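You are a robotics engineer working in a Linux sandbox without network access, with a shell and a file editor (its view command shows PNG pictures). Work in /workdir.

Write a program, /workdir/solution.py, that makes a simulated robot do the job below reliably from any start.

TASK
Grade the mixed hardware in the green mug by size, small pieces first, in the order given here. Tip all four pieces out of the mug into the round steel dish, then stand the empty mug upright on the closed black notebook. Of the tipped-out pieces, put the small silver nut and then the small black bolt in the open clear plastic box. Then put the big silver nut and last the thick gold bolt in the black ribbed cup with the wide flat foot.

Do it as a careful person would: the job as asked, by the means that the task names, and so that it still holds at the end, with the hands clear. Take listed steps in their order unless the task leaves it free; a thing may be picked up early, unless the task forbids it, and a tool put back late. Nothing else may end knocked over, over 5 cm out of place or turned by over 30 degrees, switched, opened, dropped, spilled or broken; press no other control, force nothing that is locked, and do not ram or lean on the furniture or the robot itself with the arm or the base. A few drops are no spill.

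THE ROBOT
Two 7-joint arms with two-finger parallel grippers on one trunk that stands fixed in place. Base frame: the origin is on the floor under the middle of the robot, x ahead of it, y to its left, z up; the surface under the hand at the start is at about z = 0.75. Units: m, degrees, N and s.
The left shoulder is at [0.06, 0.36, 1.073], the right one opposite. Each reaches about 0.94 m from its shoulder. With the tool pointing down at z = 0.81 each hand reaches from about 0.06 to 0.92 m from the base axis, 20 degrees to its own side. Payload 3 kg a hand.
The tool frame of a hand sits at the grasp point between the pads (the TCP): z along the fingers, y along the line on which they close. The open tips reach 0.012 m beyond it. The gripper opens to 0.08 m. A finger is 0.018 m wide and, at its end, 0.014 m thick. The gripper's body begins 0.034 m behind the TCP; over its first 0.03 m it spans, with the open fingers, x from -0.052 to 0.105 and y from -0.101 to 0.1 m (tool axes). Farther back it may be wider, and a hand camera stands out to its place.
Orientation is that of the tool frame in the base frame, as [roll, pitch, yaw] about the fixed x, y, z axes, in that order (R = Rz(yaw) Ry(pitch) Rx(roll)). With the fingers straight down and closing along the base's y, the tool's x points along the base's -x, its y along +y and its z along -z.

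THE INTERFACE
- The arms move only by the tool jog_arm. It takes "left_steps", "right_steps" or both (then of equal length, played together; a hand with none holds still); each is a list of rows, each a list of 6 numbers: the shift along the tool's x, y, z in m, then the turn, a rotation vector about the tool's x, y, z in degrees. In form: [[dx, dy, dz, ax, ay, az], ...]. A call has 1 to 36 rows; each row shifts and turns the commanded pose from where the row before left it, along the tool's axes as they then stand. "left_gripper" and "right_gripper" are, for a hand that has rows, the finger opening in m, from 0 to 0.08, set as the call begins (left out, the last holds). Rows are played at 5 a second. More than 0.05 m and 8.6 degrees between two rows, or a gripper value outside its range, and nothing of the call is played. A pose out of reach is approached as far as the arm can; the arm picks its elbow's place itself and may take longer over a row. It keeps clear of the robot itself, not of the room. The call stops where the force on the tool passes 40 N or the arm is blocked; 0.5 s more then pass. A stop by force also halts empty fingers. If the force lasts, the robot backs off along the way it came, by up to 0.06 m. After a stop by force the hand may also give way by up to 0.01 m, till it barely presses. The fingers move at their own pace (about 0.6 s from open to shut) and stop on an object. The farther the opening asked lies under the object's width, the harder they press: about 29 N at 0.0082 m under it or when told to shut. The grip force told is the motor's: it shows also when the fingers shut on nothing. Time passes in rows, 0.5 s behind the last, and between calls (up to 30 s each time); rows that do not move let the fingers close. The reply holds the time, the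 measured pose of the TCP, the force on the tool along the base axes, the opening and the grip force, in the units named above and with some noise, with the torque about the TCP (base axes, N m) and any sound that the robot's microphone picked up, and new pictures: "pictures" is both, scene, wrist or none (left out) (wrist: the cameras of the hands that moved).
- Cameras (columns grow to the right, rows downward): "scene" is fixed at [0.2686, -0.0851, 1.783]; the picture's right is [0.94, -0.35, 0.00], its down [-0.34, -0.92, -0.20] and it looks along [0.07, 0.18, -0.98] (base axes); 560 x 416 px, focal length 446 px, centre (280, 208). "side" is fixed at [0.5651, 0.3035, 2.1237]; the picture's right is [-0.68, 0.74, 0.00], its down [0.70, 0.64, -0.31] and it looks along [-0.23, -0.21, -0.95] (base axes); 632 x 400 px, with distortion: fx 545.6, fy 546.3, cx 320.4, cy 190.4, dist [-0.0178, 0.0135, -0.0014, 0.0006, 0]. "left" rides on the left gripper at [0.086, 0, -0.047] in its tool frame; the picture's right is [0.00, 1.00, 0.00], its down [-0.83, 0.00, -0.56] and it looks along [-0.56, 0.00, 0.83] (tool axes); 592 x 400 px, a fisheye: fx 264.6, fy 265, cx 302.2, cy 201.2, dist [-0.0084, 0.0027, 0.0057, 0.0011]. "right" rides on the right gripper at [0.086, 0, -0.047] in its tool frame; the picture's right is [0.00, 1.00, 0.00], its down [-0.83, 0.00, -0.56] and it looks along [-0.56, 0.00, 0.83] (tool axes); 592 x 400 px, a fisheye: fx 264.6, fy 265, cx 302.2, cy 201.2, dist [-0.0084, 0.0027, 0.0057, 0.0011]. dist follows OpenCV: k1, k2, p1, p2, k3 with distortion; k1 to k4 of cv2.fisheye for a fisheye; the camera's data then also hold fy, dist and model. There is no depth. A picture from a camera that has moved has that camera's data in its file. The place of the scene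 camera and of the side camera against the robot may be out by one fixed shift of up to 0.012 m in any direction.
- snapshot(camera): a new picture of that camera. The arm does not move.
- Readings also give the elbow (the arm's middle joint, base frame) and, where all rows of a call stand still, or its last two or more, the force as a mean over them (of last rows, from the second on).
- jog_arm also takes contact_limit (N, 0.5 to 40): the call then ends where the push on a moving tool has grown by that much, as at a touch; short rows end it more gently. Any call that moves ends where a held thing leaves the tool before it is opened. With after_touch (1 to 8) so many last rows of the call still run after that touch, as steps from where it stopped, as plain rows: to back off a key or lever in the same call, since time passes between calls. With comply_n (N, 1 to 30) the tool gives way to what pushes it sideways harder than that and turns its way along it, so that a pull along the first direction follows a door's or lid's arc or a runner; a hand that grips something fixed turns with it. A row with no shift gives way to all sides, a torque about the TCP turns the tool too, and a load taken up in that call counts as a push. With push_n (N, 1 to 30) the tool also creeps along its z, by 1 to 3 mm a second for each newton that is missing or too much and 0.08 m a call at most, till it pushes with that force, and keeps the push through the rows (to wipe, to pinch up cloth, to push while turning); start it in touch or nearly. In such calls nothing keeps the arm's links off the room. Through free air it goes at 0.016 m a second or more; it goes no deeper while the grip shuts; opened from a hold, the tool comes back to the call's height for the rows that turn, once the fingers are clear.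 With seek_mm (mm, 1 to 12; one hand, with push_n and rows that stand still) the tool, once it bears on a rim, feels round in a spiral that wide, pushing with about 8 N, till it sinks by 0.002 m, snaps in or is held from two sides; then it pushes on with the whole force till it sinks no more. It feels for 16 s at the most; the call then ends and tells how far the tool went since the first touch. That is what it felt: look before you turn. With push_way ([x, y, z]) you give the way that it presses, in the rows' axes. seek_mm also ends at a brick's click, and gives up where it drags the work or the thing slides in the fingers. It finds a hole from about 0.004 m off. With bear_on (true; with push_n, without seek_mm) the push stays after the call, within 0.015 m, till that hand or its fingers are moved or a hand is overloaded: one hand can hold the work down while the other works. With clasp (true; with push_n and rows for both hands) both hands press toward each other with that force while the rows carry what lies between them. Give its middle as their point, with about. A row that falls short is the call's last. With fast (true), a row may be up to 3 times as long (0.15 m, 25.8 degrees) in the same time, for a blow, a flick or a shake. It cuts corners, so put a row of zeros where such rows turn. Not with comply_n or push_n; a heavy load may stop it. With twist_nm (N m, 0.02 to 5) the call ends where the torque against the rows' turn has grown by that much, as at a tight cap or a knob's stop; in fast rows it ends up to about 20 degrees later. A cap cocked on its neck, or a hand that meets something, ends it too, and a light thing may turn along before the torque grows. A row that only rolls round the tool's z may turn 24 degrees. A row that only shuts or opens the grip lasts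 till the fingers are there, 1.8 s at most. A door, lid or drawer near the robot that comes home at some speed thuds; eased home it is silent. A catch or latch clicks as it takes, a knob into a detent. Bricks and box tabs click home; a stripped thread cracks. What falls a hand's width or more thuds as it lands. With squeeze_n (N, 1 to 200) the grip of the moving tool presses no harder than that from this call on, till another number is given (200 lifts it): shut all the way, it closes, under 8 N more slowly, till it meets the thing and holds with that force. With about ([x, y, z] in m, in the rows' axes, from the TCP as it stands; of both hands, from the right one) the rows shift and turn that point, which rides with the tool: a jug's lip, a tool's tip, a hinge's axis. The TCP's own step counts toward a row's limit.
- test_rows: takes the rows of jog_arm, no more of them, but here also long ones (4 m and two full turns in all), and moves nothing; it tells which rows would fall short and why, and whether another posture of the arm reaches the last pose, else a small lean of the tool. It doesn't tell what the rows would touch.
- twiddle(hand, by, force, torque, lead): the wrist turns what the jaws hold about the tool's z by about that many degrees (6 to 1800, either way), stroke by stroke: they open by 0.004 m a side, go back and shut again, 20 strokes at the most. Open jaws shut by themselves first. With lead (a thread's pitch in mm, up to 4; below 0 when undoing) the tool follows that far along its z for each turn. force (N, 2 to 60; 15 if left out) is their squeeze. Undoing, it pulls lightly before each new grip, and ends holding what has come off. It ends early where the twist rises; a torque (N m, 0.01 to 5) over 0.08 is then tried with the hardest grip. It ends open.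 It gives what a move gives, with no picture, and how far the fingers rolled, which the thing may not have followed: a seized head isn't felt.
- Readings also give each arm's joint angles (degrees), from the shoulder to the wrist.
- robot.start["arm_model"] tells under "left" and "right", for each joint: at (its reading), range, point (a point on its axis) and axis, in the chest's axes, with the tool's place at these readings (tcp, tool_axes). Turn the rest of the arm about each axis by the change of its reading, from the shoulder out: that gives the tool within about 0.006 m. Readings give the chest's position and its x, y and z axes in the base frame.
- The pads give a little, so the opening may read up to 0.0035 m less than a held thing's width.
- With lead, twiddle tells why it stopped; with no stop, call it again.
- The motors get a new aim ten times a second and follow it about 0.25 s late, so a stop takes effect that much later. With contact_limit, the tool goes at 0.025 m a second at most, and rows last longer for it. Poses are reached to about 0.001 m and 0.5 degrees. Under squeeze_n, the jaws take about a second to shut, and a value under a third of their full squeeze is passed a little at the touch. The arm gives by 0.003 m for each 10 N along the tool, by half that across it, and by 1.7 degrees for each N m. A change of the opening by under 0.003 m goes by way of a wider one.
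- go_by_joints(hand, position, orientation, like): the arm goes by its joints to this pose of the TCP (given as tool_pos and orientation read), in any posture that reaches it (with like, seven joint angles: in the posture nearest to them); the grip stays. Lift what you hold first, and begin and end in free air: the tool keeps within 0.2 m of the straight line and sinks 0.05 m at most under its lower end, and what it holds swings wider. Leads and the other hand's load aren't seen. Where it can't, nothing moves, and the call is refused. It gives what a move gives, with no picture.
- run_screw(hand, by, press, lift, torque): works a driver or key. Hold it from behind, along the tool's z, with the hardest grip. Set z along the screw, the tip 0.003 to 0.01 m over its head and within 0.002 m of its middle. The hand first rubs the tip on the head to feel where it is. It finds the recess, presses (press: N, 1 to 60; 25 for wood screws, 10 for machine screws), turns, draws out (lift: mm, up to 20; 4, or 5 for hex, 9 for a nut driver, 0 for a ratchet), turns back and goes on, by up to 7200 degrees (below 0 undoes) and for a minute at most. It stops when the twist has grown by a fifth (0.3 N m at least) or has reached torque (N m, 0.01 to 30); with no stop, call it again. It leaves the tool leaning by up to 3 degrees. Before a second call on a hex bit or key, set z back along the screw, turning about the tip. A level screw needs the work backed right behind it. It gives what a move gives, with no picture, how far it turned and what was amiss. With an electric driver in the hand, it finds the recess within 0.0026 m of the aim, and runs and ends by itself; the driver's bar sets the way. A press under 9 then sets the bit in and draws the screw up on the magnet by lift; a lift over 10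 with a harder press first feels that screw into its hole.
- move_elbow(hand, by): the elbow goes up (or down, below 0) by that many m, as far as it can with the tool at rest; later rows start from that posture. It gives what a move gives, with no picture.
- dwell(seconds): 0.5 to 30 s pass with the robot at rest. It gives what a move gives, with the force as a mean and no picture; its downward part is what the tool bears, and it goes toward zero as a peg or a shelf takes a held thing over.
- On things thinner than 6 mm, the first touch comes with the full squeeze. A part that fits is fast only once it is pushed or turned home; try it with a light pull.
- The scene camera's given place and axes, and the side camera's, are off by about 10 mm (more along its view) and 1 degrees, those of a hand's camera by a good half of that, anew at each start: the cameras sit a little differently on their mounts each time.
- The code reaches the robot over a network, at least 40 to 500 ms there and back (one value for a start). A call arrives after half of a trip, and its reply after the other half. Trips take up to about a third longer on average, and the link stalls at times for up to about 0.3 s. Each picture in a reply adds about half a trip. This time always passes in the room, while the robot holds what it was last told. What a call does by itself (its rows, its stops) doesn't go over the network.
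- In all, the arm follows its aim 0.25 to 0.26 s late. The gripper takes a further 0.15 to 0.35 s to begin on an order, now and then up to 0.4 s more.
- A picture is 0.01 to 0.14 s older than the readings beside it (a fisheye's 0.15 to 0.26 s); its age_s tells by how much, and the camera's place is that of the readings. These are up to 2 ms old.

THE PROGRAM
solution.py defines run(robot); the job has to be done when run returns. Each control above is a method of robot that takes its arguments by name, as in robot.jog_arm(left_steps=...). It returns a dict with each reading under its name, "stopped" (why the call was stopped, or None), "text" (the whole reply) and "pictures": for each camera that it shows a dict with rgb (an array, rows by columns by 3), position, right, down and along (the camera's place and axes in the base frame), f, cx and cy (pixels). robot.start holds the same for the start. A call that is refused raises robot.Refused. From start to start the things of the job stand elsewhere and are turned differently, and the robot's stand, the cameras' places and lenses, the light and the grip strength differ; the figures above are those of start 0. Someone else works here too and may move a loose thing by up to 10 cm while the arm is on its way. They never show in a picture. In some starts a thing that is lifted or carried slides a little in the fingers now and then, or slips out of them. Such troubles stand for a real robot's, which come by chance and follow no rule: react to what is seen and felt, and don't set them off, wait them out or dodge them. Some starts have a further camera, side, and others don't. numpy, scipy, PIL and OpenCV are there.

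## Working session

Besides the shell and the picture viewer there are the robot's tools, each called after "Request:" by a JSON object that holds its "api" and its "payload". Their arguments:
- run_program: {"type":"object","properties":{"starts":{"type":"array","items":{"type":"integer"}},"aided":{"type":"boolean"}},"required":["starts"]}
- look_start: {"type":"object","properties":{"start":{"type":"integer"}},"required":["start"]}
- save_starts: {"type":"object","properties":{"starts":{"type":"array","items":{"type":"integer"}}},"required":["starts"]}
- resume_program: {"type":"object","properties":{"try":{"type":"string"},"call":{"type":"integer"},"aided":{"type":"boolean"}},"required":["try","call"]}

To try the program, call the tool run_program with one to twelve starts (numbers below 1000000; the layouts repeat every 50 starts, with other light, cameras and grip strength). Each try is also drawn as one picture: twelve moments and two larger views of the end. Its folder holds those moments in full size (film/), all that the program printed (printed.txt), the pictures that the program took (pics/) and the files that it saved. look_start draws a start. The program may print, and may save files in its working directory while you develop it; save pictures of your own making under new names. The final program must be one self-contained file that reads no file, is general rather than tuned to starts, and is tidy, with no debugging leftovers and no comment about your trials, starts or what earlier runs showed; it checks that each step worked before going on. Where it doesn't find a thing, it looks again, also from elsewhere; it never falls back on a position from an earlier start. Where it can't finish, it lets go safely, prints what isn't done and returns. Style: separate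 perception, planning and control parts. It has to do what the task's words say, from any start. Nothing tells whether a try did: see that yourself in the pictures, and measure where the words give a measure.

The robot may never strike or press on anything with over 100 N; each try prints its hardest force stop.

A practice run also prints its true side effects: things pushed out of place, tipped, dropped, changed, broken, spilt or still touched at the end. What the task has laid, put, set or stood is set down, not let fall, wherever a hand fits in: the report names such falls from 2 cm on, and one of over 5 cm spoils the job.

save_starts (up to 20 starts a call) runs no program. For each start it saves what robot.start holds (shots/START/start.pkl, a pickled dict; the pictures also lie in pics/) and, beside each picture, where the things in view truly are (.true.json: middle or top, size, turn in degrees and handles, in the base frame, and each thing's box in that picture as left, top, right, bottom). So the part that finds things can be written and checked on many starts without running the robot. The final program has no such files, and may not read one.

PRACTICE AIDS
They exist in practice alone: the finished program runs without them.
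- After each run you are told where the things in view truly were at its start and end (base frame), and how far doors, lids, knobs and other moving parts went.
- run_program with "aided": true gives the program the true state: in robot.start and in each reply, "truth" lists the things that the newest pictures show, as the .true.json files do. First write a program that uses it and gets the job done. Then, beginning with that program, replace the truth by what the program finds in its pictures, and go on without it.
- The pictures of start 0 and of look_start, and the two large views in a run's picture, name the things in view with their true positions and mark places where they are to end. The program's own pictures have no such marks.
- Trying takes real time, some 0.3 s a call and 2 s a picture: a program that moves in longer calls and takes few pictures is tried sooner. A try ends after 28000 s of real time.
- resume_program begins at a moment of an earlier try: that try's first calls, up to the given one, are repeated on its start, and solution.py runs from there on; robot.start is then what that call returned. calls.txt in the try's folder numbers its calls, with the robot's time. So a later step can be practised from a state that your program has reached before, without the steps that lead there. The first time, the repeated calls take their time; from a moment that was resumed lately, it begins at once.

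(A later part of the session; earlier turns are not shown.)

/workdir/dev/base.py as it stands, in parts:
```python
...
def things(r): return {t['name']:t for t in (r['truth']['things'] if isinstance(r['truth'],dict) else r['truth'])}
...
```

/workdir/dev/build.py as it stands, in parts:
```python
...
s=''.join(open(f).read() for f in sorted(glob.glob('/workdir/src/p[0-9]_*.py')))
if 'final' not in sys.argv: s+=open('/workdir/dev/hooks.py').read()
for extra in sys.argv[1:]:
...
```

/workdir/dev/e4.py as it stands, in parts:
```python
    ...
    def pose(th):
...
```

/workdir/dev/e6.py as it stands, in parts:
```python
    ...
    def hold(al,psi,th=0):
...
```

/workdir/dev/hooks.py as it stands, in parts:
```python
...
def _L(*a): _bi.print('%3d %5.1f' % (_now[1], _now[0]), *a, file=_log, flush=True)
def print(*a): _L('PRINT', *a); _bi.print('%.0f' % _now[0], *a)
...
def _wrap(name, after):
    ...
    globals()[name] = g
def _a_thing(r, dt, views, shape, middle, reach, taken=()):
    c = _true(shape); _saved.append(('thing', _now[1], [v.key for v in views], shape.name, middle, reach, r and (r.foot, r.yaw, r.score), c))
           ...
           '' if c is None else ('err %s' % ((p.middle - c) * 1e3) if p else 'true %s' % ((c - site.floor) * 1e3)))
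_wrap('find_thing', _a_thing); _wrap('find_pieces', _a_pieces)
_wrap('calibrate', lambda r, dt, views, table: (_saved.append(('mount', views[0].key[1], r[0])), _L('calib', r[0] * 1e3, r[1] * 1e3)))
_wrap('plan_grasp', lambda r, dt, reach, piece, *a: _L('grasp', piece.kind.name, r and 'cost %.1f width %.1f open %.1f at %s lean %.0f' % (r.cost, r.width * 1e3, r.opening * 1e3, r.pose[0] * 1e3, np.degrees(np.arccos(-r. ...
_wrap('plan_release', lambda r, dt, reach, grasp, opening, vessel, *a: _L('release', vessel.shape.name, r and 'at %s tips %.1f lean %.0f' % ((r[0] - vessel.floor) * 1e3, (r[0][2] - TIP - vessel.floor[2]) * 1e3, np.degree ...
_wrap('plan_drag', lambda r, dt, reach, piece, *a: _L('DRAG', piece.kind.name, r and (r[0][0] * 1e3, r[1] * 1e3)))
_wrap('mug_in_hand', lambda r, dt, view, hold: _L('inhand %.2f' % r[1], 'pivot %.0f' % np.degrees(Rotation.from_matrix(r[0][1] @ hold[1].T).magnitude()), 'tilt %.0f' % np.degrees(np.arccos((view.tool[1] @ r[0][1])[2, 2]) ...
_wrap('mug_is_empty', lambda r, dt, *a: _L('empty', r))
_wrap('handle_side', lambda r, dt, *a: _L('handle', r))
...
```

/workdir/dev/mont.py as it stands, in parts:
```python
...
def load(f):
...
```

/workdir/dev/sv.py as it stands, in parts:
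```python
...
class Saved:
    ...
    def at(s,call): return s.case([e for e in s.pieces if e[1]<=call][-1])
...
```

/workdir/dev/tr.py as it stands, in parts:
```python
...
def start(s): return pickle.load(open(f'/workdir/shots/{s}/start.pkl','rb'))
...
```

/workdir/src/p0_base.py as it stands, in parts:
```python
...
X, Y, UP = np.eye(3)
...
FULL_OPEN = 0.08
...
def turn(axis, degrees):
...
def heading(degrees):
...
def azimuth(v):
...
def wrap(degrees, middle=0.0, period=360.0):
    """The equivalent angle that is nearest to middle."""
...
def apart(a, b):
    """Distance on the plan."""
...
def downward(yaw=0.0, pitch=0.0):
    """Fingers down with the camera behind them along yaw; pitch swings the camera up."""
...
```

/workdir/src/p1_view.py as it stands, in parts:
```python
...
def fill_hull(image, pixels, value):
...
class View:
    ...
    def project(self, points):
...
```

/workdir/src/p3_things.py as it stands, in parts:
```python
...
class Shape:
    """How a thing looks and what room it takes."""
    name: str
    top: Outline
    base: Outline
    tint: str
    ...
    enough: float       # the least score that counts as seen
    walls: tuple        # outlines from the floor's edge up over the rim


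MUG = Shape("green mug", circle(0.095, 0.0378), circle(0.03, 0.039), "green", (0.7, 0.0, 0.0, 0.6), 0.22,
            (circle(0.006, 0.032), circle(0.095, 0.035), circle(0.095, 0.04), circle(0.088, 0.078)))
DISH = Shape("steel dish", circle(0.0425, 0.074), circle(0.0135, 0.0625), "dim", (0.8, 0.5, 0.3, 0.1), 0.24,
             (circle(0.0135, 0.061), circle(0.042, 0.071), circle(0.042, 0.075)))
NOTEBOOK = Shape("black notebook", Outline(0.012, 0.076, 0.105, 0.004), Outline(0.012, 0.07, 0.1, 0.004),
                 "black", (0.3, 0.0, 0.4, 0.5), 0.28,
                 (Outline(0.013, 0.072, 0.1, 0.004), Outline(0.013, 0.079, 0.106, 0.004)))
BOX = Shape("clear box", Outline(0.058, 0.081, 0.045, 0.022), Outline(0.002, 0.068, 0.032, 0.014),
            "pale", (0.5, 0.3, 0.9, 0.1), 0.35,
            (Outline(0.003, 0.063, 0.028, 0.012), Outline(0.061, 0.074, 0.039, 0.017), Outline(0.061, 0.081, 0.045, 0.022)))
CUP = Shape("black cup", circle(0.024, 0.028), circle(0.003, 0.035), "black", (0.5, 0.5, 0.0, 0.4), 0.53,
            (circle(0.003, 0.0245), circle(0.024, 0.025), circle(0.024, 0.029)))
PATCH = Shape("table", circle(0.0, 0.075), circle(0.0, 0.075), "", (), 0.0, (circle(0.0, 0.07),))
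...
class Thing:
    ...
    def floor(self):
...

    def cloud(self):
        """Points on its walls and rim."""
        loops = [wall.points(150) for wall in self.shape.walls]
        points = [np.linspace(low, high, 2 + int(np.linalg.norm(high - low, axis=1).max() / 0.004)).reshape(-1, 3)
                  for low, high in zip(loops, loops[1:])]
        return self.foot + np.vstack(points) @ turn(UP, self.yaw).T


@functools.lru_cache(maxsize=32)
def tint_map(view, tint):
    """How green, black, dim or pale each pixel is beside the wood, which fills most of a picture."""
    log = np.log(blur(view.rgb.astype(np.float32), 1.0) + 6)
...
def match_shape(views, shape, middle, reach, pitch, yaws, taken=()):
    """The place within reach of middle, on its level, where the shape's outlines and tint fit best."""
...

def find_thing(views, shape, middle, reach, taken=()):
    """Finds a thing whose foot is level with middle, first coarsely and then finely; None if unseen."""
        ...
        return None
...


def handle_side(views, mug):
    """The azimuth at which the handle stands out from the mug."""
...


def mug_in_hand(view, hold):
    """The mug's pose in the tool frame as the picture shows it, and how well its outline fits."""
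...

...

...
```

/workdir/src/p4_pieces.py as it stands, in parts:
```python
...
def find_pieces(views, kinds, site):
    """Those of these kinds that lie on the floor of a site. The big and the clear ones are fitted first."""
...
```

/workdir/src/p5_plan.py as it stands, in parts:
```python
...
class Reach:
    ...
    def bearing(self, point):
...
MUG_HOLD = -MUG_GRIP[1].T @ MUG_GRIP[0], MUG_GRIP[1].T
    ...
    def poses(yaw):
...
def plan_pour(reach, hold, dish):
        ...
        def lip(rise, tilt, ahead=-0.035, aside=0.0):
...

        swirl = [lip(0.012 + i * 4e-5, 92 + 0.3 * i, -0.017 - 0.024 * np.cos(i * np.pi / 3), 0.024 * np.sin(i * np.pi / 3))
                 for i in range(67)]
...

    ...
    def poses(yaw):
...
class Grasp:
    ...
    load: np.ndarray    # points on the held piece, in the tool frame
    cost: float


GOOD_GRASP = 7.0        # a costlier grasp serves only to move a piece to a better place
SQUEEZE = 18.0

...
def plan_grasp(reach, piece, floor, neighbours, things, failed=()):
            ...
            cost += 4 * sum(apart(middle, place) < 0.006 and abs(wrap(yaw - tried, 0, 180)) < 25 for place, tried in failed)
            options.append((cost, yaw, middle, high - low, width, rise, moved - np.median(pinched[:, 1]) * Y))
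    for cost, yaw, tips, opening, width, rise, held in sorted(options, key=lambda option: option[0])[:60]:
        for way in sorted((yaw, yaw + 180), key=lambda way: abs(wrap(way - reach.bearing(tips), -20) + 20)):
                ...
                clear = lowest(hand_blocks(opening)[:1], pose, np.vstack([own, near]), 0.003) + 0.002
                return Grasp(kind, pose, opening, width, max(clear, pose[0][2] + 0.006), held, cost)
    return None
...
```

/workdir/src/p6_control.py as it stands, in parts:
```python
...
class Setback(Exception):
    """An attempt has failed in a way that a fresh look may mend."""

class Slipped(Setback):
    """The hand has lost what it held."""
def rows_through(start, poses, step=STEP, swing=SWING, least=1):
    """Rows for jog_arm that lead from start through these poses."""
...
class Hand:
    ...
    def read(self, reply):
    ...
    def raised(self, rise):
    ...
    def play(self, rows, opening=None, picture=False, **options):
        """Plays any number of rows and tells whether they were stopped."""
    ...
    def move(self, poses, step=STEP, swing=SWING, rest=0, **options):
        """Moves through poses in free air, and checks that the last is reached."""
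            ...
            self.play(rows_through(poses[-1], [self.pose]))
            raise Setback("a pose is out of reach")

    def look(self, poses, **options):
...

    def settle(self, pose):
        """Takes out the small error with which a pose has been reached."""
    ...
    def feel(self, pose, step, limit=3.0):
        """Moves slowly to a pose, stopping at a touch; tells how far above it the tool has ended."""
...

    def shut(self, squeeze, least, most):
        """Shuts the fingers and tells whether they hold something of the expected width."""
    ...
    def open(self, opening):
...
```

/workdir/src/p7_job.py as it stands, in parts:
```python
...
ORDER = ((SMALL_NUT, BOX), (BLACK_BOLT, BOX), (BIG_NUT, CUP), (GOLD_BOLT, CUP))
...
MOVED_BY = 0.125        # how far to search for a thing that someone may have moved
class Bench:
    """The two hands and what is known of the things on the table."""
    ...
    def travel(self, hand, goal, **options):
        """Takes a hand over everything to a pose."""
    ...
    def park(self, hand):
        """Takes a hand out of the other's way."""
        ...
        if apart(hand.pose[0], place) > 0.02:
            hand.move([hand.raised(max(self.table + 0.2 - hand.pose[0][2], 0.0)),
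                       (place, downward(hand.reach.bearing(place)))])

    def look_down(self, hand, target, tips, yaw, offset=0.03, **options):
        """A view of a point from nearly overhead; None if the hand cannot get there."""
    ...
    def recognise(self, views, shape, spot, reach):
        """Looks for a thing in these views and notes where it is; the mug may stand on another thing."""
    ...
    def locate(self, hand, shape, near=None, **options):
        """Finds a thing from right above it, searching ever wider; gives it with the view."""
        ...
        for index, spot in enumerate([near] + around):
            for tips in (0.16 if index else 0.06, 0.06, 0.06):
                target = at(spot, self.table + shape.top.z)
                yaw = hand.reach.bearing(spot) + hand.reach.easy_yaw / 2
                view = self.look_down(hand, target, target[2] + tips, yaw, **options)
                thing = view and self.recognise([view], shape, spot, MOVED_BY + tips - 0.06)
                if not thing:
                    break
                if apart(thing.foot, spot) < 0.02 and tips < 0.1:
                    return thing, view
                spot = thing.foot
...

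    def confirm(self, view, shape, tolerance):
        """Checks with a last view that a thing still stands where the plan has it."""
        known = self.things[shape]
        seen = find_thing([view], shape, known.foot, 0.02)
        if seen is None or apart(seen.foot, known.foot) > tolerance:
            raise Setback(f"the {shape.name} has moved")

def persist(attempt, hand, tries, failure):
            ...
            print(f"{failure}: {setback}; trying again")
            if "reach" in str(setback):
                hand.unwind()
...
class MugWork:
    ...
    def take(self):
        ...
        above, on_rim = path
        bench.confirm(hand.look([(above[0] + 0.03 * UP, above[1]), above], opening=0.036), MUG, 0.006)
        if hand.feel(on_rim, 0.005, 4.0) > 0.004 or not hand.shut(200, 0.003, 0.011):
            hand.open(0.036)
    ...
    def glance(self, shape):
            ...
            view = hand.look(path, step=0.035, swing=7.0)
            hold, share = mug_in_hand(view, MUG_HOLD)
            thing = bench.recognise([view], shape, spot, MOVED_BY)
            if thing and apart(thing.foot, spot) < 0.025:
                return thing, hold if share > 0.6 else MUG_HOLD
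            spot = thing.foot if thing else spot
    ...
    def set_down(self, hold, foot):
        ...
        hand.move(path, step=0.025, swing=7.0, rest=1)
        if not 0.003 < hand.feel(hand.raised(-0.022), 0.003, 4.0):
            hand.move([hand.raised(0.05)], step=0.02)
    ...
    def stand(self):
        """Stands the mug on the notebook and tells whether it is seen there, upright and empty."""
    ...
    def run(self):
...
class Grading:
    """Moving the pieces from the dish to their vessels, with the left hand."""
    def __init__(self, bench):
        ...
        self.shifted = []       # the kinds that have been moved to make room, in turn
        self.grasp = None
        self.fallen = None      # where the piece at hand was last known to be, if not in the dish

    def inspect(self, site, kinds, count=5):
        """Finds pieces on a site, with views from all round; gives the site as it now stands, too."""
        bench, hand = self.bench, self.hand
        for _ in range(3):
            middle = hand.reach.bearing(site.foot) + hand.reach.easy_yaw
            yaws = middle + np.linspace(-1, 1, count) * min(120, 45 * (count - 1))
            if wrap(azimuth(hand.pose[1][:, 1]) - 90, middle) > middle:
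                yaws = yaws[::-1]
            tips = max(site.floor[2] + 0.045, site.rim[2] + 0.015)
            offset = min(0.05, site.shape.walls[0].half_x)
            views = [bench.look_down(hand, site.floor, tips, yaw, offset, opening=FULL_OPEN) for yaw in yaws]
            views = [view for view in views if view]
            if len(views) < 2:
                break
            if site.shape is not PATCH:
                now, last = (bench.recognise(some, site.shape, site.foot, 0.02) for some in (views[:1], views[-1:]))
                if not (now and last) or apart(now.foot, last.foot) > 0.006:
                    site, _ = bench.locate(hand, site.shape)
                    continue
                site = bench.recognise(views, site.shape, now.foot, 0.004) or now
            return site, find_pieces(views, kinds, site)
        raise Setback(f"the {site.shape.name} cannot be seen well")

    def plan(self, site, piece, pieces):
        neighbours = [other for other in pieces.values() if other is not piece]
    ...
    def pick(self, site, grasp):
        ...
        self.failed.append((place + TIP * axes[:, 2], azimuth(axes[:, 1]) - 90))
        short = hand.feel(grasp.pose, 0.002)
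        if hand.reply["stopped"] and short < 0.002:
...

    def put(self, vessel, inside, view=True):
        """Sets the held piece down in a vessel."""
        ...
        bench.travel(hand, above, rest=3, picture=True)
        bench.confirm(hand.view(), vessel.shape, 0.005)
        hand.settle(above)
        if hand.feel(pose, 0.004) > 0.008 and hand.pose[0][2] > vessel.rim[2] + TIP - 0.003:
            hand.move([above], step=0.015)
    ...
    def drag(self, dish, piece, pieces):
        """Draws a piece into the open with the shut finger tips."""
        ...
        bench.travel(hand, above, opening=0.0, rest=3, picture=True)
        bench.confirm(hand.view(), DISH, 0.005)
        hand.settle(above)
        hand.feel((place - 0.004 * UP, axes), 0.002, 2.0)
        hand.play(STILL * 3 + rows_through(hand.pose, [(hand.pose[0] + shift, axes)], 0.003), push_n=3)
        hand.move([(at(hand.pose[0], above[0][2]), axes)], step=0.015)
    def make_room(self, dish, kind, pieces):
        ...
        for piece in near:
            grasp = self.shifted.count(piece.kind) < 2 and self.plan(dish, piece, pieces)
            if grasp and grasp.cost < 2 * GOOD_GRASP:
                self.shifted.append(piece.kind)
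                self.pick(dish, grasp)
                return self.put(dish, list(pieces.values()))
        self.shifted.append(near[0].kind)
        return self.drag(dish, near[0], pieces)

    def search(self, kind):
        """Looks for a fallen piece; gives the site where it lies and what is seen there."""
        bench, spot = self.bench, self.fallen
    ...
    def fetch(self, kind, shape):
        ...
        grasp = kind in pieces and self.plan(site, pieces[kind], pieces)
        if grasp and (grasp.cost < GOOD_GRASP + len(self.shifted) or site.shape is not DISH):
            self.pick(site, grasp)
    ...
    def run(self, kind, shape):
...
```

View /tmp/a.png

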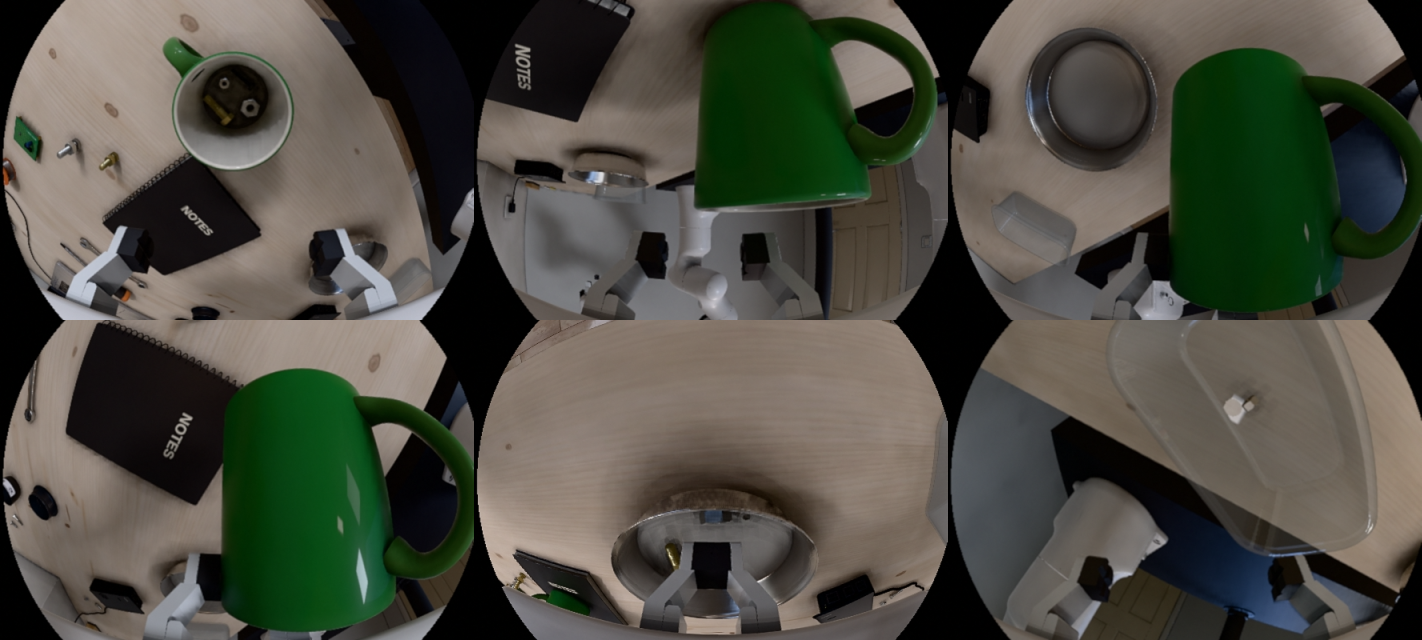

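```bash
cd /workdir; python3 - <<'E'
p='/workdir/src/p3_things.py'; s=open(p).read()
a=s.index('def find_thing'); b=s.index('def handle_side')
s=s[:a]+'''def best_match(views, shape, middle, reach, yaws, enough, taken=()):
    """Matches a shape first coarsely and then finely; None if it fits too poorly."""
    round_ = shape.top.corner == shape.top.half_x
    rough = match_shape(views, shape, middle, reach, 0.002, [0.0] if round_ else yaws, taken)
    if rough.score < enough:
        return None
    fine = match_shape(views, shape, rough.foot, 0.005, 0.0008, [0.0] if round_ else rough.yaw + np.arange(-6, 6.1, 2.0))
    fine.score = rough.score
    return fine


def find_thing(views, shape, middle, reach, taken=()):
    """Finds a thing whose foot is level with middle and within reach of it; None if unseen."""
    return best_match(views, shape, middle, reach, np.arange(0, 180, 7.5), shape.enough, taken)


def find_again(views, thing, tolerance):
    """A known thing as fresh views show it; None if it no longer stands there."""
    seen = best_match(views, thing.shape, thing.foot, 0.02, [thing.yaw], 0.5 * thing.shape.enough)
    return seen if seen and apart(seen.foot, thing.foot) < tolerance else None


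'''+s[b:]
a=s.index('def mug_in_hand'); b=s.index('# =====',a)
s=s[:a]+'''def best_silhouette(view, poses):
    """Which of these poses of the mug covers the picture's green best, and how well."""
    green = (tint_map(view, "green") - 0.5) * view.clear
    ring = MUG.base.corner * heading(np.arange(0, 360, 10.0))
    body = np.vstack([ring - 0.002 * UP, ring - 0.083 * UP, 0.87 * ring - MUG.top.z * UP])
    fits = []
    for rim, axes in poses:
        cover = np.zeros_like(view.clear)
        fill_hull(cover, view.project(rim + body @ axes.T), 1)
        inside = green[(cover & view.clear) > 0]
        fits.append((inside.sum(), inside.sum() / (0.5 * inside.size + 1)))
    best = int(np.argmax([total for total, _ in fits]))
    return best, fits[best][1]


def mug_in_hand(view, hold):
    """The held mug's pose in the tool frame: it may have pivoted or slid between the pads."""
    holds = [(turn(Y, pivot) @ (hold[0] - slide * hold[1][:, 2]), turn(Y, pivot) @ hold[1])
             for pivot in np.arange(-40, 41, 2.0) for slide in np.arange(-4, 9, 2) / 1000]
    place, axes = view.tool
    best, share = best_silhouette(view, [(place + axes @ rim, axes @ own) for rim, own in holds])
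    return holds[best] if share > 0.6 else hold


def mug_is_there(view, mug):
    """Whether a view from the side shows the mug where it is known to stand."""
    shifts = 0.002 * np.array([(x, y, 0) for x in range(-6, 7) for y in range(-6, 7)])
    best, share = best_silhouette(view, [(mug.rim + shift, np.eye(3)) for shift in shifts])
    return share > 0.6 and np.linalg.norm(shifts[best]) < 0.008


'''+s[b:]
s=s.replace('''    def cloud(self):
        """Points on its walls and rim."""
        loops = [wall.points(150) for wall in self.shape.walls]
        points = [np.linspace(low, high, 2 + int(np.linalg.norm(high - low, axis=1).max() / 0.004)).reshape(-1, 3)
                  for low, high in zip(loops, loops[1:])]
        return self.foot + np.vstack(points) @ turn(UP, self.yaw).T
''','''    def cloud(self):
        return self.foot + self.shape.skin @ turn(UP, self.yaw).T
''').replace('''    walls: tuple        # outlines from the floor's edge up over the rim
''','''    walls: tuple        # outlines from the floor's edge up over the rim

    @functools.cached_property
    def skin(self):
        """Points on its walls and rim."""
        loops = [wall.points(150) for wall in self.walls]
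        return np.vstack([np.linspace(low, high, 2 + int(np.linalg.norm(high - low, axis=1).max() / 0.004)).reshape(-1, 3)
                          for low, high in zip(loops, loops[1:])])
''')
open(p,'w').write(s)

p='/workdir/src/p5_plan.py'; s=open(p).read()
s=s.replace("lip(0.012 + i * 4e-5, 92 + 0.3 * i, -0.017 - 0.024 * np.cos(i * np.pi / 3), 0.024 * np.sin(i * np.pi / 3))","lip(0.011 + i * 4e-5, 92 + 0.3 * i, -0.031 - 0.012 * np.cos(i * np.pi / 3), 0.026 * np.sin(i * np.pi / 3))")
s=s.replace('''    cost: float


GOOD_GRASP = 7.0        # a costlier grasp serves only to move a piece to a better place
''','''    firm: bool          # enough of the piece is between the pads to carry it far
    cost: float


GOOD_GRASP = 8.0        # a costlier grasp is tried only after the neighbours have been cleared away
''').replace("options.append((cost, yaw, middle, high - low, width, rise, moved","options.append((cost, yaw, middle, high - low, width, share, moved").replace("for cost, yaw, tips, opening, width, rise, held in","for cost, yaw, tips, opening, width, share, held in").replace("held, cost)","held, share > 0.6, cost)")
open(p,'w').write(s)

p='/workdir/src/p6_control.py'; s=open(p).read()
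a=s.index('    def settle'); b=s.index('    def shut')
s=s[:a]+'''    def feel(self, pose, quick=0.0, step=0.002, limit=3.0):
        """Goes down to a pose, slowly from quick above it, and stops at a touch; tells how far above it has ended."""
        near = pose[0] + min(quick, self.pose[0][2] - pose[0][2]) * UP, pose[1]
        self.play(rows_through(self.pose, [near], 0.005) + rows_through(near, [pose], step), contact_limit=limit)
        return self.pose[0][2] - pose[0][2]

'''+s[b:]
s=s.replace('''    def feel(self, pose, quick=0.0, step=0.002, limit=3.0):
        """Goes down to a pose, slowly from quick above it, and stops at a touch; tells how far above it has ended."""
        near = pose[0] + min(quick, self.pose[0][2] - pose[0][2]) * UP, pose[1]
''','''    def feel(self, pose, slow, step=0.002, limit=3.0):
        """Goes down to a pose, with short rows over the last slow part, and stops at a touch.
        Tells how far above the pose it has ended."""
        near = pose[0] + min(slow, self.pose[0][2] - pose[0][2]) * UP, pose[1]
''').replace('''class Slipped(Setback):''','''class Unreached(Setback):
    """The arm has fallen short of a pose."""


class Slipped(Setback):''').replace('raise Setback("a pose is out of reach")','raise Unreached("the arm has fallen short")')
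open(p,'w').write(s)

p='/workdir/src/p7_job.py'; s=open(p).read()
def rep(a,b):
    global s
    assert a in s, a
    s=s.replace(a,b)
rep('''            hand.move([hand.raised(max(self.table + 0.2 - hand.pose[0][2], 0.0)),
                       (place, downward(hand.reach.bearing(place)))])
''','''            self.travel(hand, (place, downward(hand.reach.bearing(place))))
''')
rep('''        known = self.things[shape]
        seen = find_thing([view], shape, known.foot, 0.02)
        if seen is None or apart(seen.foot, known.foot) > tolerance:
            raise''','''        if shape is not PATCH and not find_again([view], self.things[shape], 0.006):
            raise''')
rep('def confirm(self, view, shape, tolerance):','def confirm(self, view, shape):')
rep('if "reach" in str(setback):','if isinstance(setback, Unreached):')
rep('''        bench.confirm(hand.look([(above[0] + 0.03 * UP, above[1]), above], opening=0.036), MUG, 0.006)
        if hand.feel(on_rim, 0.005, 4.0) > 0.004 or''','''        if not mug_is_there(hand.look([(above[0] + 0.03 * UP, above[1]), above], opening=0.036), mug):
            raise Setback("the mug has moved")
        if hand.feel(on_rim, 0.0, limit=4.0) > 0.004 or''')
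rep('''            hold, share = mug_in_hand(view, MUG_HOLD)
''','')
rep("return thing, hold if share > 0.6 else MUG_HOLD","return thing, mug_in_hand(view, MUG_HOLD)")
rep("hand.feel(hand.raised(-0.022), 0.003, 4.0)","hand.feel(hand.raised(-0.022), 0.022, 0.003, 4.0)")
rep('''            for tips in (0.16 if index else 0.06, 0.06, 0.06):
                target = at(spot, self.table + shape.top.z)
                yaw = hand.reach.bearing(spot) + hand.reach.easy_yaw / 2
                view = self.look_down(hand, target, target[2] + tips, yaw, **options)
                thing = view and self.recognise([view], shape, spot, MOVED_BY + tips - 0.06)
                if not thing:
                    break
                if apart(thing.foot, spot) < 0.02 and tips < 0.1:
''','''            for higher in (0.1 if index else 0.0, 0.0, 0.0):
                target = at(spot, self.table + shape.top.z)
                yaw = hand.reach.bearing(spot) + hand.reach.easy_yaw / 2
                view = self.look_down(hand, target, target[2] + 0.06 + higher, yaw, 0.05, **options)
                thing = view and self.recognise([view], shape, spot, MOVED_BY + higher)
                if not thing:
                    break
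                if apart(thing.foot, spot) < 0.02 and not higher:
''')
rep("def look_down(self, hand, target, tips, yaw, offset=0.03, **options):","def look_down(self, hand, target, tips, yaw, offset, **options):")
a=s.index('    def inspect'); b=s.index('    def plan(self')
s=s[:a]+'''    def inspect(self, site, kinds, count=5):
        """Finds pieces on a site, with views from all round; gives the site as it now stands, too."""
        bench, hand = self.bench, self.hand
        for _ in range(3):
            middle = hand.reach.bearing(site.foot) + hand.reach.easy_yaw + next(self.variation)
            yaws = middle + np.linspace(-1, 1, count) * min(115, 40 * (count - 1))
            if wrap(azimuth(hand.pose[1][:, 1]) - 90, middle) > middle:
                yaws = yaws[::-1]
            tips = max(site.floor[2] + 0.045, site.rim[2] + 0.015)
            offset = min(0.05, site.shape.walls[0].half_y)
            views = [bench.look_down(hand, site.floor, tips, yaw, offset, opening=FULL_OPEN) for yaw in yaws]
            views = [view for view in views if view]
            if len(views) < 2:
                break
            if site.shape is PATCH:
                return site, find_pieces(views, kinds, site)
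            seen = find_again(views, site, 0.012)
            if seen:
                bench.things[site.shape] = seen
                return seen, find_pieces(views, kinds, seen)
            site, _ = bench.locate(hand, site.shape)
        raise Setback(f"the {site.shape.name} cannot be seen well")

'''+s[b:]
rep('''        self.grasp = None
''','''        self.variation = itertools.cycle((0, 18, -18))      # of the yaws from which a site is seen
        self.grasp = None
''')
rep('''        if site.shape is not PATCH:
            bench.confirm(hand.view(), site.shape, 0.005)
        hand.move([(at(place, grasp.clear), axes)], step=0.015, rest=1)
        hand.settle((at(place, grasp.clear), axes))
''','''        bench.confirm(hand.view(), site.shape)
        hand.move([(at(place, grasp.clear), axes)], step=0.015, rest=1)
''')
rep("short = hand.feel(grasp.pose, 0.002)","short = hand.feel(grasp.pose, 0.012)")
rep('''        bench.confirm(hand.view(), vessel.shape, 0.005)
        hand.settle(above)
        if hand.feel(pose, 0.004) > 0.008''','''        bench.confirm(hand.view(), vessel.shape)
        if hand.feel(pose, 0.006, 0.003) > 0.008''')
rep("def put(self, vessel, inside, view=True):","def put(self, vessel, inside):")
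rep('''        bench.confirm(hand.view(), DISH, 0.005)
        hand.settle(above)
        hand.feel((place - 0.004 * UP, axes), 0.002, 2.0)
''','''        bench.confirm(hand.view(), DISH)
        hand.feel((place - 0.004 * UP, axes), 0.01, limit=2.0)
''')
rep('''            grasp = self.shifted.count(piece.kind) < 2 and self.plan(dish, piece, pieces)
            if grasp and grasp.cost < 2 * GOOD_GRASP:
                self.shifted.append(piece.kind)
                self.pick(dish, grasp)
                return self.put(dish, list(pieces.values()))
        self.shifted.append(near[0].kind)
        return self.drag(dish, near[0], pieces)
''','''            grasp = self.shifted.count(piece.kind) < (3 if target else 1) and self.plan(dish, piece, pieces)
            if grasp and grasp.cost < 2 * GOOD_GRASP:
                self.shifted.append(piece.kind)
                self.pick(dish, grasp)
                if piece is not target or not grasp.firm:
                    self.put(dish, list(pieces.values()))
                return
        self.shifted.append(near[0].kind)
        self.drag(dish, near[0], pieces)
''')
rep("if grasp and (grasp.cost < GOOD_GRASP + len(self.shifted) or site.shape is not DISH):","if grasp and (grasp.firm and grasp.cost < GOOD_GRASP or site.shape is not DISH):")
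open(p,'w').write(s)

p='/workdir/dev/hooks.py'; s=open(p).read()
rep("def _a_thing(r, dt, views, shape, middle, reach, taken=()):","def _a_thing(r, dt, views, shape, middle, reach, yaws, enough, taken=()):")
rep("_wrap('find_thing'","_wrap('best_match'")
rep("""_wrap('mug_in_hand', lambda r, dt, view, hold: _L('inhand %.2f' % r[1], 'pivot %.0f' % np.degrees(Rotation.from_matrix(r[0][1] @ hold[1].T).magnitude()), 'tilt %.0f' % np.degrees(np.arccos((view.tool[1] @ r[0][1])[2, 2])), 'true', _T.get('mug', {}).get('tilt')))""",
"""_wrap('mug_in_hand', lambda r, dt, view, hold: _L('inhand', 'pivot %.0f' % np.degrees(Rotation.from_matrix(r[1] @ hold[1].T).magnitude()), 'tilt %.0f' % np.degrees(np.arccos((view.tool[1] @ r[1])[2, 2])), 'true', _T.get('mug', {}).get('tilt')))
_wrap('best_silhouette', lambda r, dt, view, poses: _L('silhouette %.2f' % r[1], (poses[r[0]][0] - poses[len(poses) // 2][0]) * 1e3))""")
rep("'cost %.1f width","'firm' * int(r.firm) + ' cost %.1f width")
open(p,'w').write(s)
E
cat > dev/resume.py <<'E'

def _resumed(robot):
    import json
    name, call, done = json.load(open('/workdir/dev/resume.json'))
    S = _pk.load(open(f'/workdir/runs/{name}/saved.pkl', 'rb')); _now[1] = call
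    robot.start['_call'] = call
    bench = Bench(robot); by = {x.name: x for x in (MUG, DISH, NOTEBOOK, BOX, CUP)}
    for e in S:
        if e[0] == 'mount': getattr(bench, e[1]).mount = e[2]; _saved.append(e)
        if e[0] == 'thing' and e[1] <= call and e[6] and (e[5] > 0.05) and (by[e[3]] is not MUG or e[6][2] > 0.3):
            bench.things[by[e[3]]] = Thing(by[e[3]], *e[6])
    bench.table = bench.things[DISH].foot[2]
    g = Grading(bench)
    for kind, _ in ORDER[:done]: g.loose.remove(kind)
    for kind, shape in ORDER[done:]: g.run(kind, shape)
    bench.park(g.hand)
_run = _resumed
E
echo '["011_start6",58,0]' > dev/resume.json; python3 dev/build.py dev/resume.py
cd dev; OMP_NUM_THREADS=1 python3 - <<'E'
from sv import *
for n,c in (('011_start6',8),('011_start6',10),('011_start7',8)):
    s=Saved(n); v=s.view(c); e=[e for e in s.things if e[1]==c-1][0]; mug=Thing(MUG,*e[6])
    shifts = 0.002 * np.array([(x, y, 0) for x in range(-6, 7) for y in range(-6, 7)])
    b,sh=best_silhouette(v,[(mug.rim+x,np.eye(3)) for x in shifts]); print(shifts[b]*1e3,sh)
s=Saved('011_start6'); d=s.at(79)[2]; r=find_again([s.view(80)],d,0.1); print(r and (r.score,(r.foot-d.foot)*1e3))
E
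```

```text
1591 linesTraceback (most recent call last):
  File "<stdin>", line 26, in <module>
ValueError: substring not found
Traceback (most recent call last):
  File "<stdin>", line 5, in <module>
NameError: name 'best_silhouette' is not defined
```

```bash
cd /workdir; grep -n "# =====" src/p3_things.py src/p2_mount.py; tail -5 src/p3_things.py; grep -n "^def " src/p3_things.py
```

```text
src/p3_things.py:1:# ======================================================================================
src/p3_things.py:3:# ======================================================================================
src/p2_mount.py:1:# ======================================================================================
src/p2_mount.py:3:# ======================================================================================
    share, _, pose = max((fit(pivot, slide) for pivot in np.arange(-40, 41, 2.0) for slide in np.arange(-4, 9, 2) / 1000),
                         key=lambda result: result[1])
    return pose, share


26:def circle(z, radius):
87:def tint_map(view, tint):
102:def level_cues(views, shape, middle, span, pitch):
118:def match_shape(views, shape, middle, reach, pitch, yaws, taken=()):
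152:def find_thing(views, shape, middle, reach, taken=()):
163:def handle_side(views, mug):
177:def mug_in_hand(view, hold):
```

```bash
cd /workdir; grep -c "find_again" src/*.py; cat > /tmp/ed.py <<'E'
class Ed:
    def __init__(s,p): s.p='/workdir/'+p; s.s=open(s.p).read()
    def __enter__(s): return s
    def __exit__(s,e,*a):
        if e is None: open(s.p,'w').write(s.s)
    def rep(s,a,b):
        assert a in s.s,('missing in '+s.p,a)
        s.s=s.s.replace(a,b)
    def cut(s,a,b,new):
        i=s.s.index(a); j=s.s.index(b,i+1) if b else len(s.s)
        s.s=s.s[:i]+new+s.s[j:]
E
cp /tmp/ed.py dev/ed.py; cd dev; python3 - <<'E'
from ed import Ed
with Ed('src/p3_things.py') as e:
    e.cut('def find_thing','def handle_side','''def best_match(views, shape, middle, reach, yaws, enough, taken=()):
    """Matches a shape first coarsely and then finely; None if it fits too poorly."""
    round_ = shape.top.corner == shape.top.half_x
    rough = match_shape(views, shape, middle, reach, 0.002, [0.0] if round_ else yaws, taken)
    if rough.score < enough:
        return None
    fine = match_shape(views, shape, rough.foot, 0.005, 0.0008, [0.0] if round_ else rough.yaw + np.arange(-6, 6.1, 2.0))
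    fine.score = rough.score
    return fine


def find_thing(views, shape, middle, reach, taken=()):
    """Finds a thing whose foot is level with middle and within reach of it; None if unseen."""
    return best_match(views, shape, middle, reach, np.arange(0, 180, 7.5), shape.enough, taken)


def find_again(views, thing, tolerance):
    """A known thing as fresh views show it; None if it no longer stands there."""
    seen = best_match(views, thing.shape, thing.foot, 0.02, [thing.yaw], 0.5 * thing.shape.enough)
    return seen if seen and apart(seen.foot, thing.foot) < tolerance else None


''')
    e.cut('def mug_in_hand',None,'''def best_silhouette(view, poses):
    """Which of these poses of the mug covers the picture's green best, and how well."""
    green = (tint_map(view, "green") - 0.5) * view.clear
    ring = MUG.base.corner * heading(np.arange(0, 360, 10.0))
    body = np.vstack([ring - 0.002 * UP, ring - 0.083 * UP, 0.87 * ring - MUG.top.z * UP])
    fits = []
    for rim, axes in poses:
        cover = np.zeros_like(view.clear)
        fill_hull(cover, view.project(rim + body @ axes.T), 1)
        inside = green[(cover & view.clear) > 0]
        fits.append((inside.sum(), inside.sum() / (0.5 * inside.size + 1)))
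    best = int(np.argmax([total for total, _ in fits]))
    return best, fits[best][1]


def mug_in_hand(view, hold):
    """The held mug's pose in the tool frame: it may have pivoted or slid between the pads."""
    holds = [(turn(Y, pivot) @ (hold[0] - slide * hold[1][:, 2]), turn(Y, pivot) @ hold[1])
             for pivot in np.arange(-40, 41, 2.0) for slide in np.arange(-4, 9, 2) / 1000]
    place, axes = view.tool
    best, share = best_silhouette(view, [(place + axes @ rim, axes @ own) for rim, own in holds])
    return holds[best] if share > 0.6 else hold


def mug_is_there(view, mug):
    """Whether a view from the side shows the mug where it is known to stand."""
    shifts = 0.002 * np.array([(x, y, 0) for x in range(-6, 7) for y in range(-6, 7)])
    best, share = best_silhouette(view, [(mug.rim + shift, np.eye(3)) for shift in shifts])
    return share > 0.6 and np.linalg.norm(shifts[best]) < 0.008


''')
    e.cut('    def cloud(self):','\n\n@functools.lru','''    def cloud(self):
        return self.foot + self.shape.skin @ turn(UP, self.yaw).T
''')
    e.rep('''    walls: tuple        # outlines from the floor's edge up over the rim
''','''    walls: tuple        # outlines from the floor's edge up over the rim

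    @functools.cached_property
    def skin(self):
        """Points on its walls and rim."""
        loops = [wall.points(150) for wall in self.walls]
        return np.vstack([np.linspace(low, high, 2 + int(np.linalg.norm(high - low, axis=1).max() / 0.004)).reshape(-1, 3)
                          for low, high in zip(loops, loops[1:])])
''')
with Ed('src/p5_plan.py') as e:
    e.rep("lip(0.012 + i * 4e-5, 92 + 0.3 * i, -0.017 - 0.024 * np.cos(i * np.pi / 3), 0.024 * np.sin(i * np.pi / 3))","lip(0.011 + i * 4e-5, 92 + 0.3 * i, -0.031 - 0.012 * np.cos(i * np.pi / 3), 0.026 * np.sin(i * np.pi / 3))")
    e.rep('''    cost: float


GOOD_GRASP = 7.0        # a costlier grasp serves only to move a piece to a better place
''','''    firm: bool          # enough of the piece is between the pads to carry it far
    cost: float


GOOD_GRASP = 8.0        # a costlier grasp is tried only after the neighbours have been cleared away
''')
    e.rep("options.append((cost, yaw, middle, high - low, width, rise, moved","options.append((cost, yaw, middle, high - low, width, share, moved")
    e.rep("for cost, yaw, tips, opening, width, rise, held in","for cost, yaw, tips, opening, width, share, held in")
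    e.rep("held, cost)","held, share > 0.6, cost)")
with Ed('src/p6_control.py') as e:
    e.cut('    def settle','    def shut','''    def feel(self, pose, slow, step=0.002, limit=3.0):
        """Goes down to a pose, with short rows over the last slow part, and stops at a touch.
        Tells how far above the pose it has ended."""
        near = pose[0] + min(slow, self.pose[0][2] - pose[0][2]) * UP, pose[1]
        self.play(rows_through(self.pose, [near], 0.005) + rows_through(near, [pose], step), contact_limit=limit)
        return self.pose[0][2] - pose[0][2]

''')
    e.rep('''class Slipped(Setback):''','''class Unreached(Setback):
    """The arm has fallen short of a pose."""


class Slipped(Setback):''')
    e.rep('raise Setback("a pose is out of reach")','raise Unreached("the arm has fallen short")')
with Ed('src/p7_job.py') as e:
    rep=e.rep
    rep('''            hand.move([hand.raised(max(self.table + 0.2 - hand.pose[0][2], 0.0)),
                       (place, downward(hand.reach.bearing(place)))])
''','''            self.travel(hand, (place, downward(hand.reach.bearing(place))))
''')
    rep('''        known = self.things[shape]
        seen = find_thing([view], shape, known.foot, 0.02)
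        if seen is None or apart(seen.foot, known.foot) > tolerance:
            raise''','''        if shape is not PATCH and not find_again([view], self.things[shape], 0.006):
            raise''')
    rep('def confirm(self, view, shape, tolerance):','def confirm(self, view, shape):')
    rep('if "reach" in str(setback):','if isinstance(setback, Unreached):')
    rep('''        bench.confirm(hand.look([(above[0] + 0.03 * UP, above[1]), above], opening=0.036), MUG, 0.006)
        if hand.feel(on_rim, 0.005, 4.0) > 0.004 or''','''        if not mug_is_there(hand.look([(above[0] + 0.03 * UP, above[1]), above], opening=0.036), mug):
            raise Setback("the mug has moved")
        if hand.feel(on_rim, 0.0, limit=4.0) > 0.004 or''')
    rep('''            hold, share = mug_in_hand(view, MUG_HOLD)
''','')
    rep("return thing, hold if share > 0.6 else MUG_HOLD","return thing, mug_in_hand(view, MUG_HOLD)")
    rep("hand.feel(hand.raised(-0.022), 0.003, 4.0)","hand.feel(hand.raised(-0.022), 0.022, 0.003, 4.0)")
    e.cut('            for tips in (0.16','                    return thing, view','''            for higher in (0.1 if index else 0.0, 0.0, 0.0):
                target = at(spot, self.table + shape.top.z)
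                yaw = hand.reach.bearing(spot) + hand.reach.easy_yaw / 2
                view = self.look_down(hand, target, target[2] + 0.06 + higher, yaw, 0.05, **options)
                thing = view and self.recognise([view], shape, spot, MOVED_BY + higher)
                if not thing:
                    break
                if apart(thing.foot, spot) < 0.02 and not higher:
''')
    rep("def look_down(self, hand, target, tips, yaw, offset=0.03, **options):","def look_down(self, hand, target, tips, yaw, offset, **options):")
    e.cut('    def inspect','    def plan(self','''    def inspect(self, site, kinds, count=5):
        """Finds pieces on a site, with views from all round; gives the site as it now stands, too."""
        bench, hand = self.bench, self.hand
        for _ in range(3):
            middle = hand.reach.bearing(site.foot) + hand.reach.easy_yaw + next(self.variation)
            yaws = middle + np.linspace(-1, 1, count) * min(115, 40 * (count - 1))
            if wrap(azimuth(hand.pose[1][:, 1]) - 90, middle) > middle:
                yaws = yaws[::-1]
            tips = max(site.floor[2] + 0.045, site.rim[2] + 0.015)
            offset = min(0.05, site.shape.walls[0].half_y)
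            views = [bench.look_down(hand, site.floor, tips, yaw, offset, opening=FULL_OPEN) for yaw in yaws]
            views = [view for view in views if view]
            if len(views) < 2:
                break
            if site.shape is PATCH:
                return site, find_pieces(views, kinds, site)
            seen = find_again(views, site, 0.012)
            if seen:
                bench.things[site.shape] = seen
                return seen, find_pieces(views, kinds, seen)
            site, _ = bench.locate(hand, site.shape)
        raise Setback(f"the {site.shape.name} cannot be seen well")

''')
    rep('''        self.grasp = None
''','''        self.variation = itertools.cycle((0, 18, -18))      # of the yaws from which a site is seen
        self.grasp = None
''')
    rep('''        if site.shape is not PATCH:
            bench.confirm(hand.view(), site.shape, 0.005)
        hand.move([(at(place, grasp.clear), axes)], step=0.015, rest=1)
        hand.settle((at(place, grasp.clear), axes))
''','''        bench.confirm(hand.view(), site.shape)
        hand.move([(at(place, grasp.clear), axes)], step=0.015, rest=1)
''')
    rep("short = hand.feel(grasp.pose, 0.002)","short = hand.feel(grasp.pose, 0.012)")
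    rep('''        bench.confirm(hand.view(), vessel.shape, 0.005)
        hand.settle(above)
        if hand.feel(pose, 0.004) > 0.008''','''        bench.confirm(hand.view(), vessel.shape)
        if hand.feel(pose, 0.006, 0.003) > 0.008''')
    rep("def put(self, vessel, inside, view=True):","def put(self, vessel, inside):")
    rep('''        bench.confirm(hand.view(), DISH, 0.005)
        hand.settle(above)
        hand.feel((place - 0.004 * UP, axes), 0.002, 2.0)
''','''        bench.confirm(hand.view(), DISH)
        hand.feel((place - 0.004 * UP, axes), 0.01, limit=2.0)
''')
    e.cut('            grasp = self.shifted.count','\n    def search','''            grasp = self.shifted.count(piece.kind) < (3 if target else 1) and self.plan(dish, piece, pieces)
            if grasp and grasp.cost < 2 * GOOD_GRASP:
                self.shifted.append(piece.kind)
                self.pick(dish, grasp)
                if piece is not target or not grasp.firm:
                    self.put(dish, list(pieces.values()))
                return
        self.shifted.append(near[0].kind)
        self.drag(dish, near[0], pieces)
''')
    rep("if grasp and (grasp.cost < GOOD_GRASP + len(self.shifted) or site.shape is not DISH):","if grasp and (grasp.firm and grasp.cost < GOOD_GRASP or site.shape is not DISH):")
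with Ed('dev/hooks.py') as e:
    e.rep("def _a_thing(r, dt, views, shape, middle, reach, taken=()):","def _a_thing(r, dt, views, shape, middle, reach, yaws, enough, taken=()):")
    e.rep("_wrap('find_thing'","_wrap('best_match'")
    e.cut("_wrap('mug_in_hand'","_wrap('mug_is_empty'","""_wrap('mug_in_hand', lambda r, dt, view, hold: _L('inhand', 'pivot %.0f' % np.degrees(Rotation.from_matrix(r[1] @ hold[1].T).magnitude()), 'tilt %.0f' % np.degrees(np.arccos((view.tool[1] @ r[1])[2, 2])), 'true', _T.get('mug', {}).get('tilt')))
_wrap('best_silhouette', lambda r, dt, view, poses: _L('silhouette %.2f' % r[1], (poses[r[0]][0] - poses[len(poses) // 2][0]) * 1e3))
""")
    e.rep("r and 'cost %.1f width","r and 'firm' * int(r.firm) + ' cost %.1f width")
E
cd ..; python3 dev/build.py dev/resume.py; cat dev/resume.json
cd dev; OMP_NUM_THREADS=1 python3 - <<'E'
from sv import *
for n,c in (('011_start6',8),('011_start6',10),('011_start7',8)):
    s=Saved(n); v=s.view(c); e=[e for e in s.things if e[1]==c-1][0]; mug=Thing(MUG,*e[6])
    shifts = 0.002 * np.array([(x, y, 0) for x in range(-6, 7) for y in range(-6, 7)])
    b,sh=best_silhouette(v,[(mug.rim+x,np.eye(3)) for x in shifts]); print(shifts[b]*1e3,sh)
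s=Saved('011_start6'); d=s.at(79)[2]; r=find_again([s.view(80)],d,0.1); print(r and (r.score,(r.foot-d.foot)*1e3))
E
```

```text
src/p0_base.py:0
src/p1_view.py:0
src/p2_mount.py:0
src/p3_things.py:0
src/p4_pieces.py:0
src/p5_plan.py:0
src/p6_control.py:0
src/p7_job.py:0
1616 lines
["011_start6",58,0]
[ 0. -2.  0.] 0.9162353
[ 0. -2.  0.] 0.8973099
[ 0. -2.  0.] 0.84814817
(0.21666844189167023, array([-2.8,  0. ,  0. ]))
```

Request:
{"api": "resume_program", "payload": {"try": "011_start6", "call": 58, "aided": true}}

```text
start 6: the program ran to its end; ended at 752 s after 140 calls; force stops 0; side effects: none; picture: runs/012_start6/film.png
truly, at the start (base frame, m): mug middle [0.35, -0.248, 0.797], turned -90.0 degrees; steel parts dish middle [0.391, 0.094, 0.771], turned -50.0 degrees; notebook middle [0.542, -0.162, 0.756], turned 81.0 degrees; six-millimetre nut middle [0.348, -0.248, 0.759], turned -90.0 degrees; spares box middle [0.325, 0.347, 0.78], turned 26.0 degrees; short five-millimetre bolt middle [0.331, -0.239, 0.76], turned -85.0 degrees; ten-millimetre nut middle [0.346, -0.212, 0.761], turned -90.0 degrees; ribbed end cap middle [0.733, 0.063, 0.762], turned 117.0 degrees; short eight-millimetre bolt middle [0.371, -0.234, 0.762], turned -90.0 degrees; yellow bolt middle [0.515, -0.29, 0.768], turned -78.0 degrees; big silver bolt middle [0.55, -0.35, 0.771], turned -78.0 degrees; big silver nut middle [0.55, -0.35, 0.765], turned -78.0 degrees; green circuit board middle [0.63, -0.45, 0.76], turned -82.0 degrees; soldering iron middle [0.644, -0.565, 0.793], turned -90.0 degrees
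truly, at the end (base frame, m): mug middle [0.529, -0.176, 0.81], turned -136.0 degrees; steel parts dish middle [0.391, 0.094, 0.771], turned -50.0 degrees; notebook middle [0.542, -0.162, 0.756], turned 81.0 degrees; spares box middle [0.325, 0.347, 0.78], turned 26.0 degrees; ten-millimetre nut middle [0.733, 0.063, 0.758], turned -23.0 degrees; ribbed end cap middle [0.733, 0.063, 0.762], turned 117.0 degrees; short eight-millimetre bolt middle [0.751, 0.058, 0.772], turned 17.0 degrees; soldering iron middle [0.644, -0.565, 0.793], turned -90.0 degrees; big silver bolt middle [0.55, -0.35, 0.771], turned -78.0 degrees; big silver nut middle [0.55, -0.35, 0.765], turned -78.0 degrees; yellow bolt middle [0.515, -0.29, 0.768], turned -78.0 degrees; yellow nut middle [0.515, -0.29, 0.764], turned -78.0 degrees; green circuit board middle [0.63, -0.45, 0.76], turned -82.0 degrees; soldering iron cord middle [0.581, -0.651, 0.757]; vented controller lid middle [0.559, 0.278, 0.784], turned -61.0 degrees; long six-millimetre bolt middle [0.646, 0.462, 0.754], turned 110.0 degrees
truly, parts that move: controller power button slides from 0 (shut) to 2 (open) mm: -0 at the start, -0 to -0 on the way, -0 at the end; ctrl key slides from 0 (shut) to 1 (open) mm: -0 at the start, -0 to -0 on the way, -0 at the end; touch pad slides from 0 (shut) to 1 (open) mm: -0 at the start, -0 to -0 on the way, -0 at the end
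409 the small black bolt is not in the clear box: the steel dish has moved; trying again
449 the small black bolt is not in the clear box: the fingers have missed the small black bolt; trying again
solution.py:1588: RuntimeWarning: invalid value encountered in arccos
  _wrap('plan_grasp', lambda r, dt, reach, piece, *a: _L('grasp', piece.kind.name, r and 'firm' * int(r.firm) + ' cost %.1f width %.1f open %.1f at %s lean %.0f' % (r.cost, r.width * 1e3, r.opening * 1e3, r.pose[0] * 1e3, np.degrees(np.arccos(-r.pose[1][2, 2]))), '%.1fs' % dt))
```

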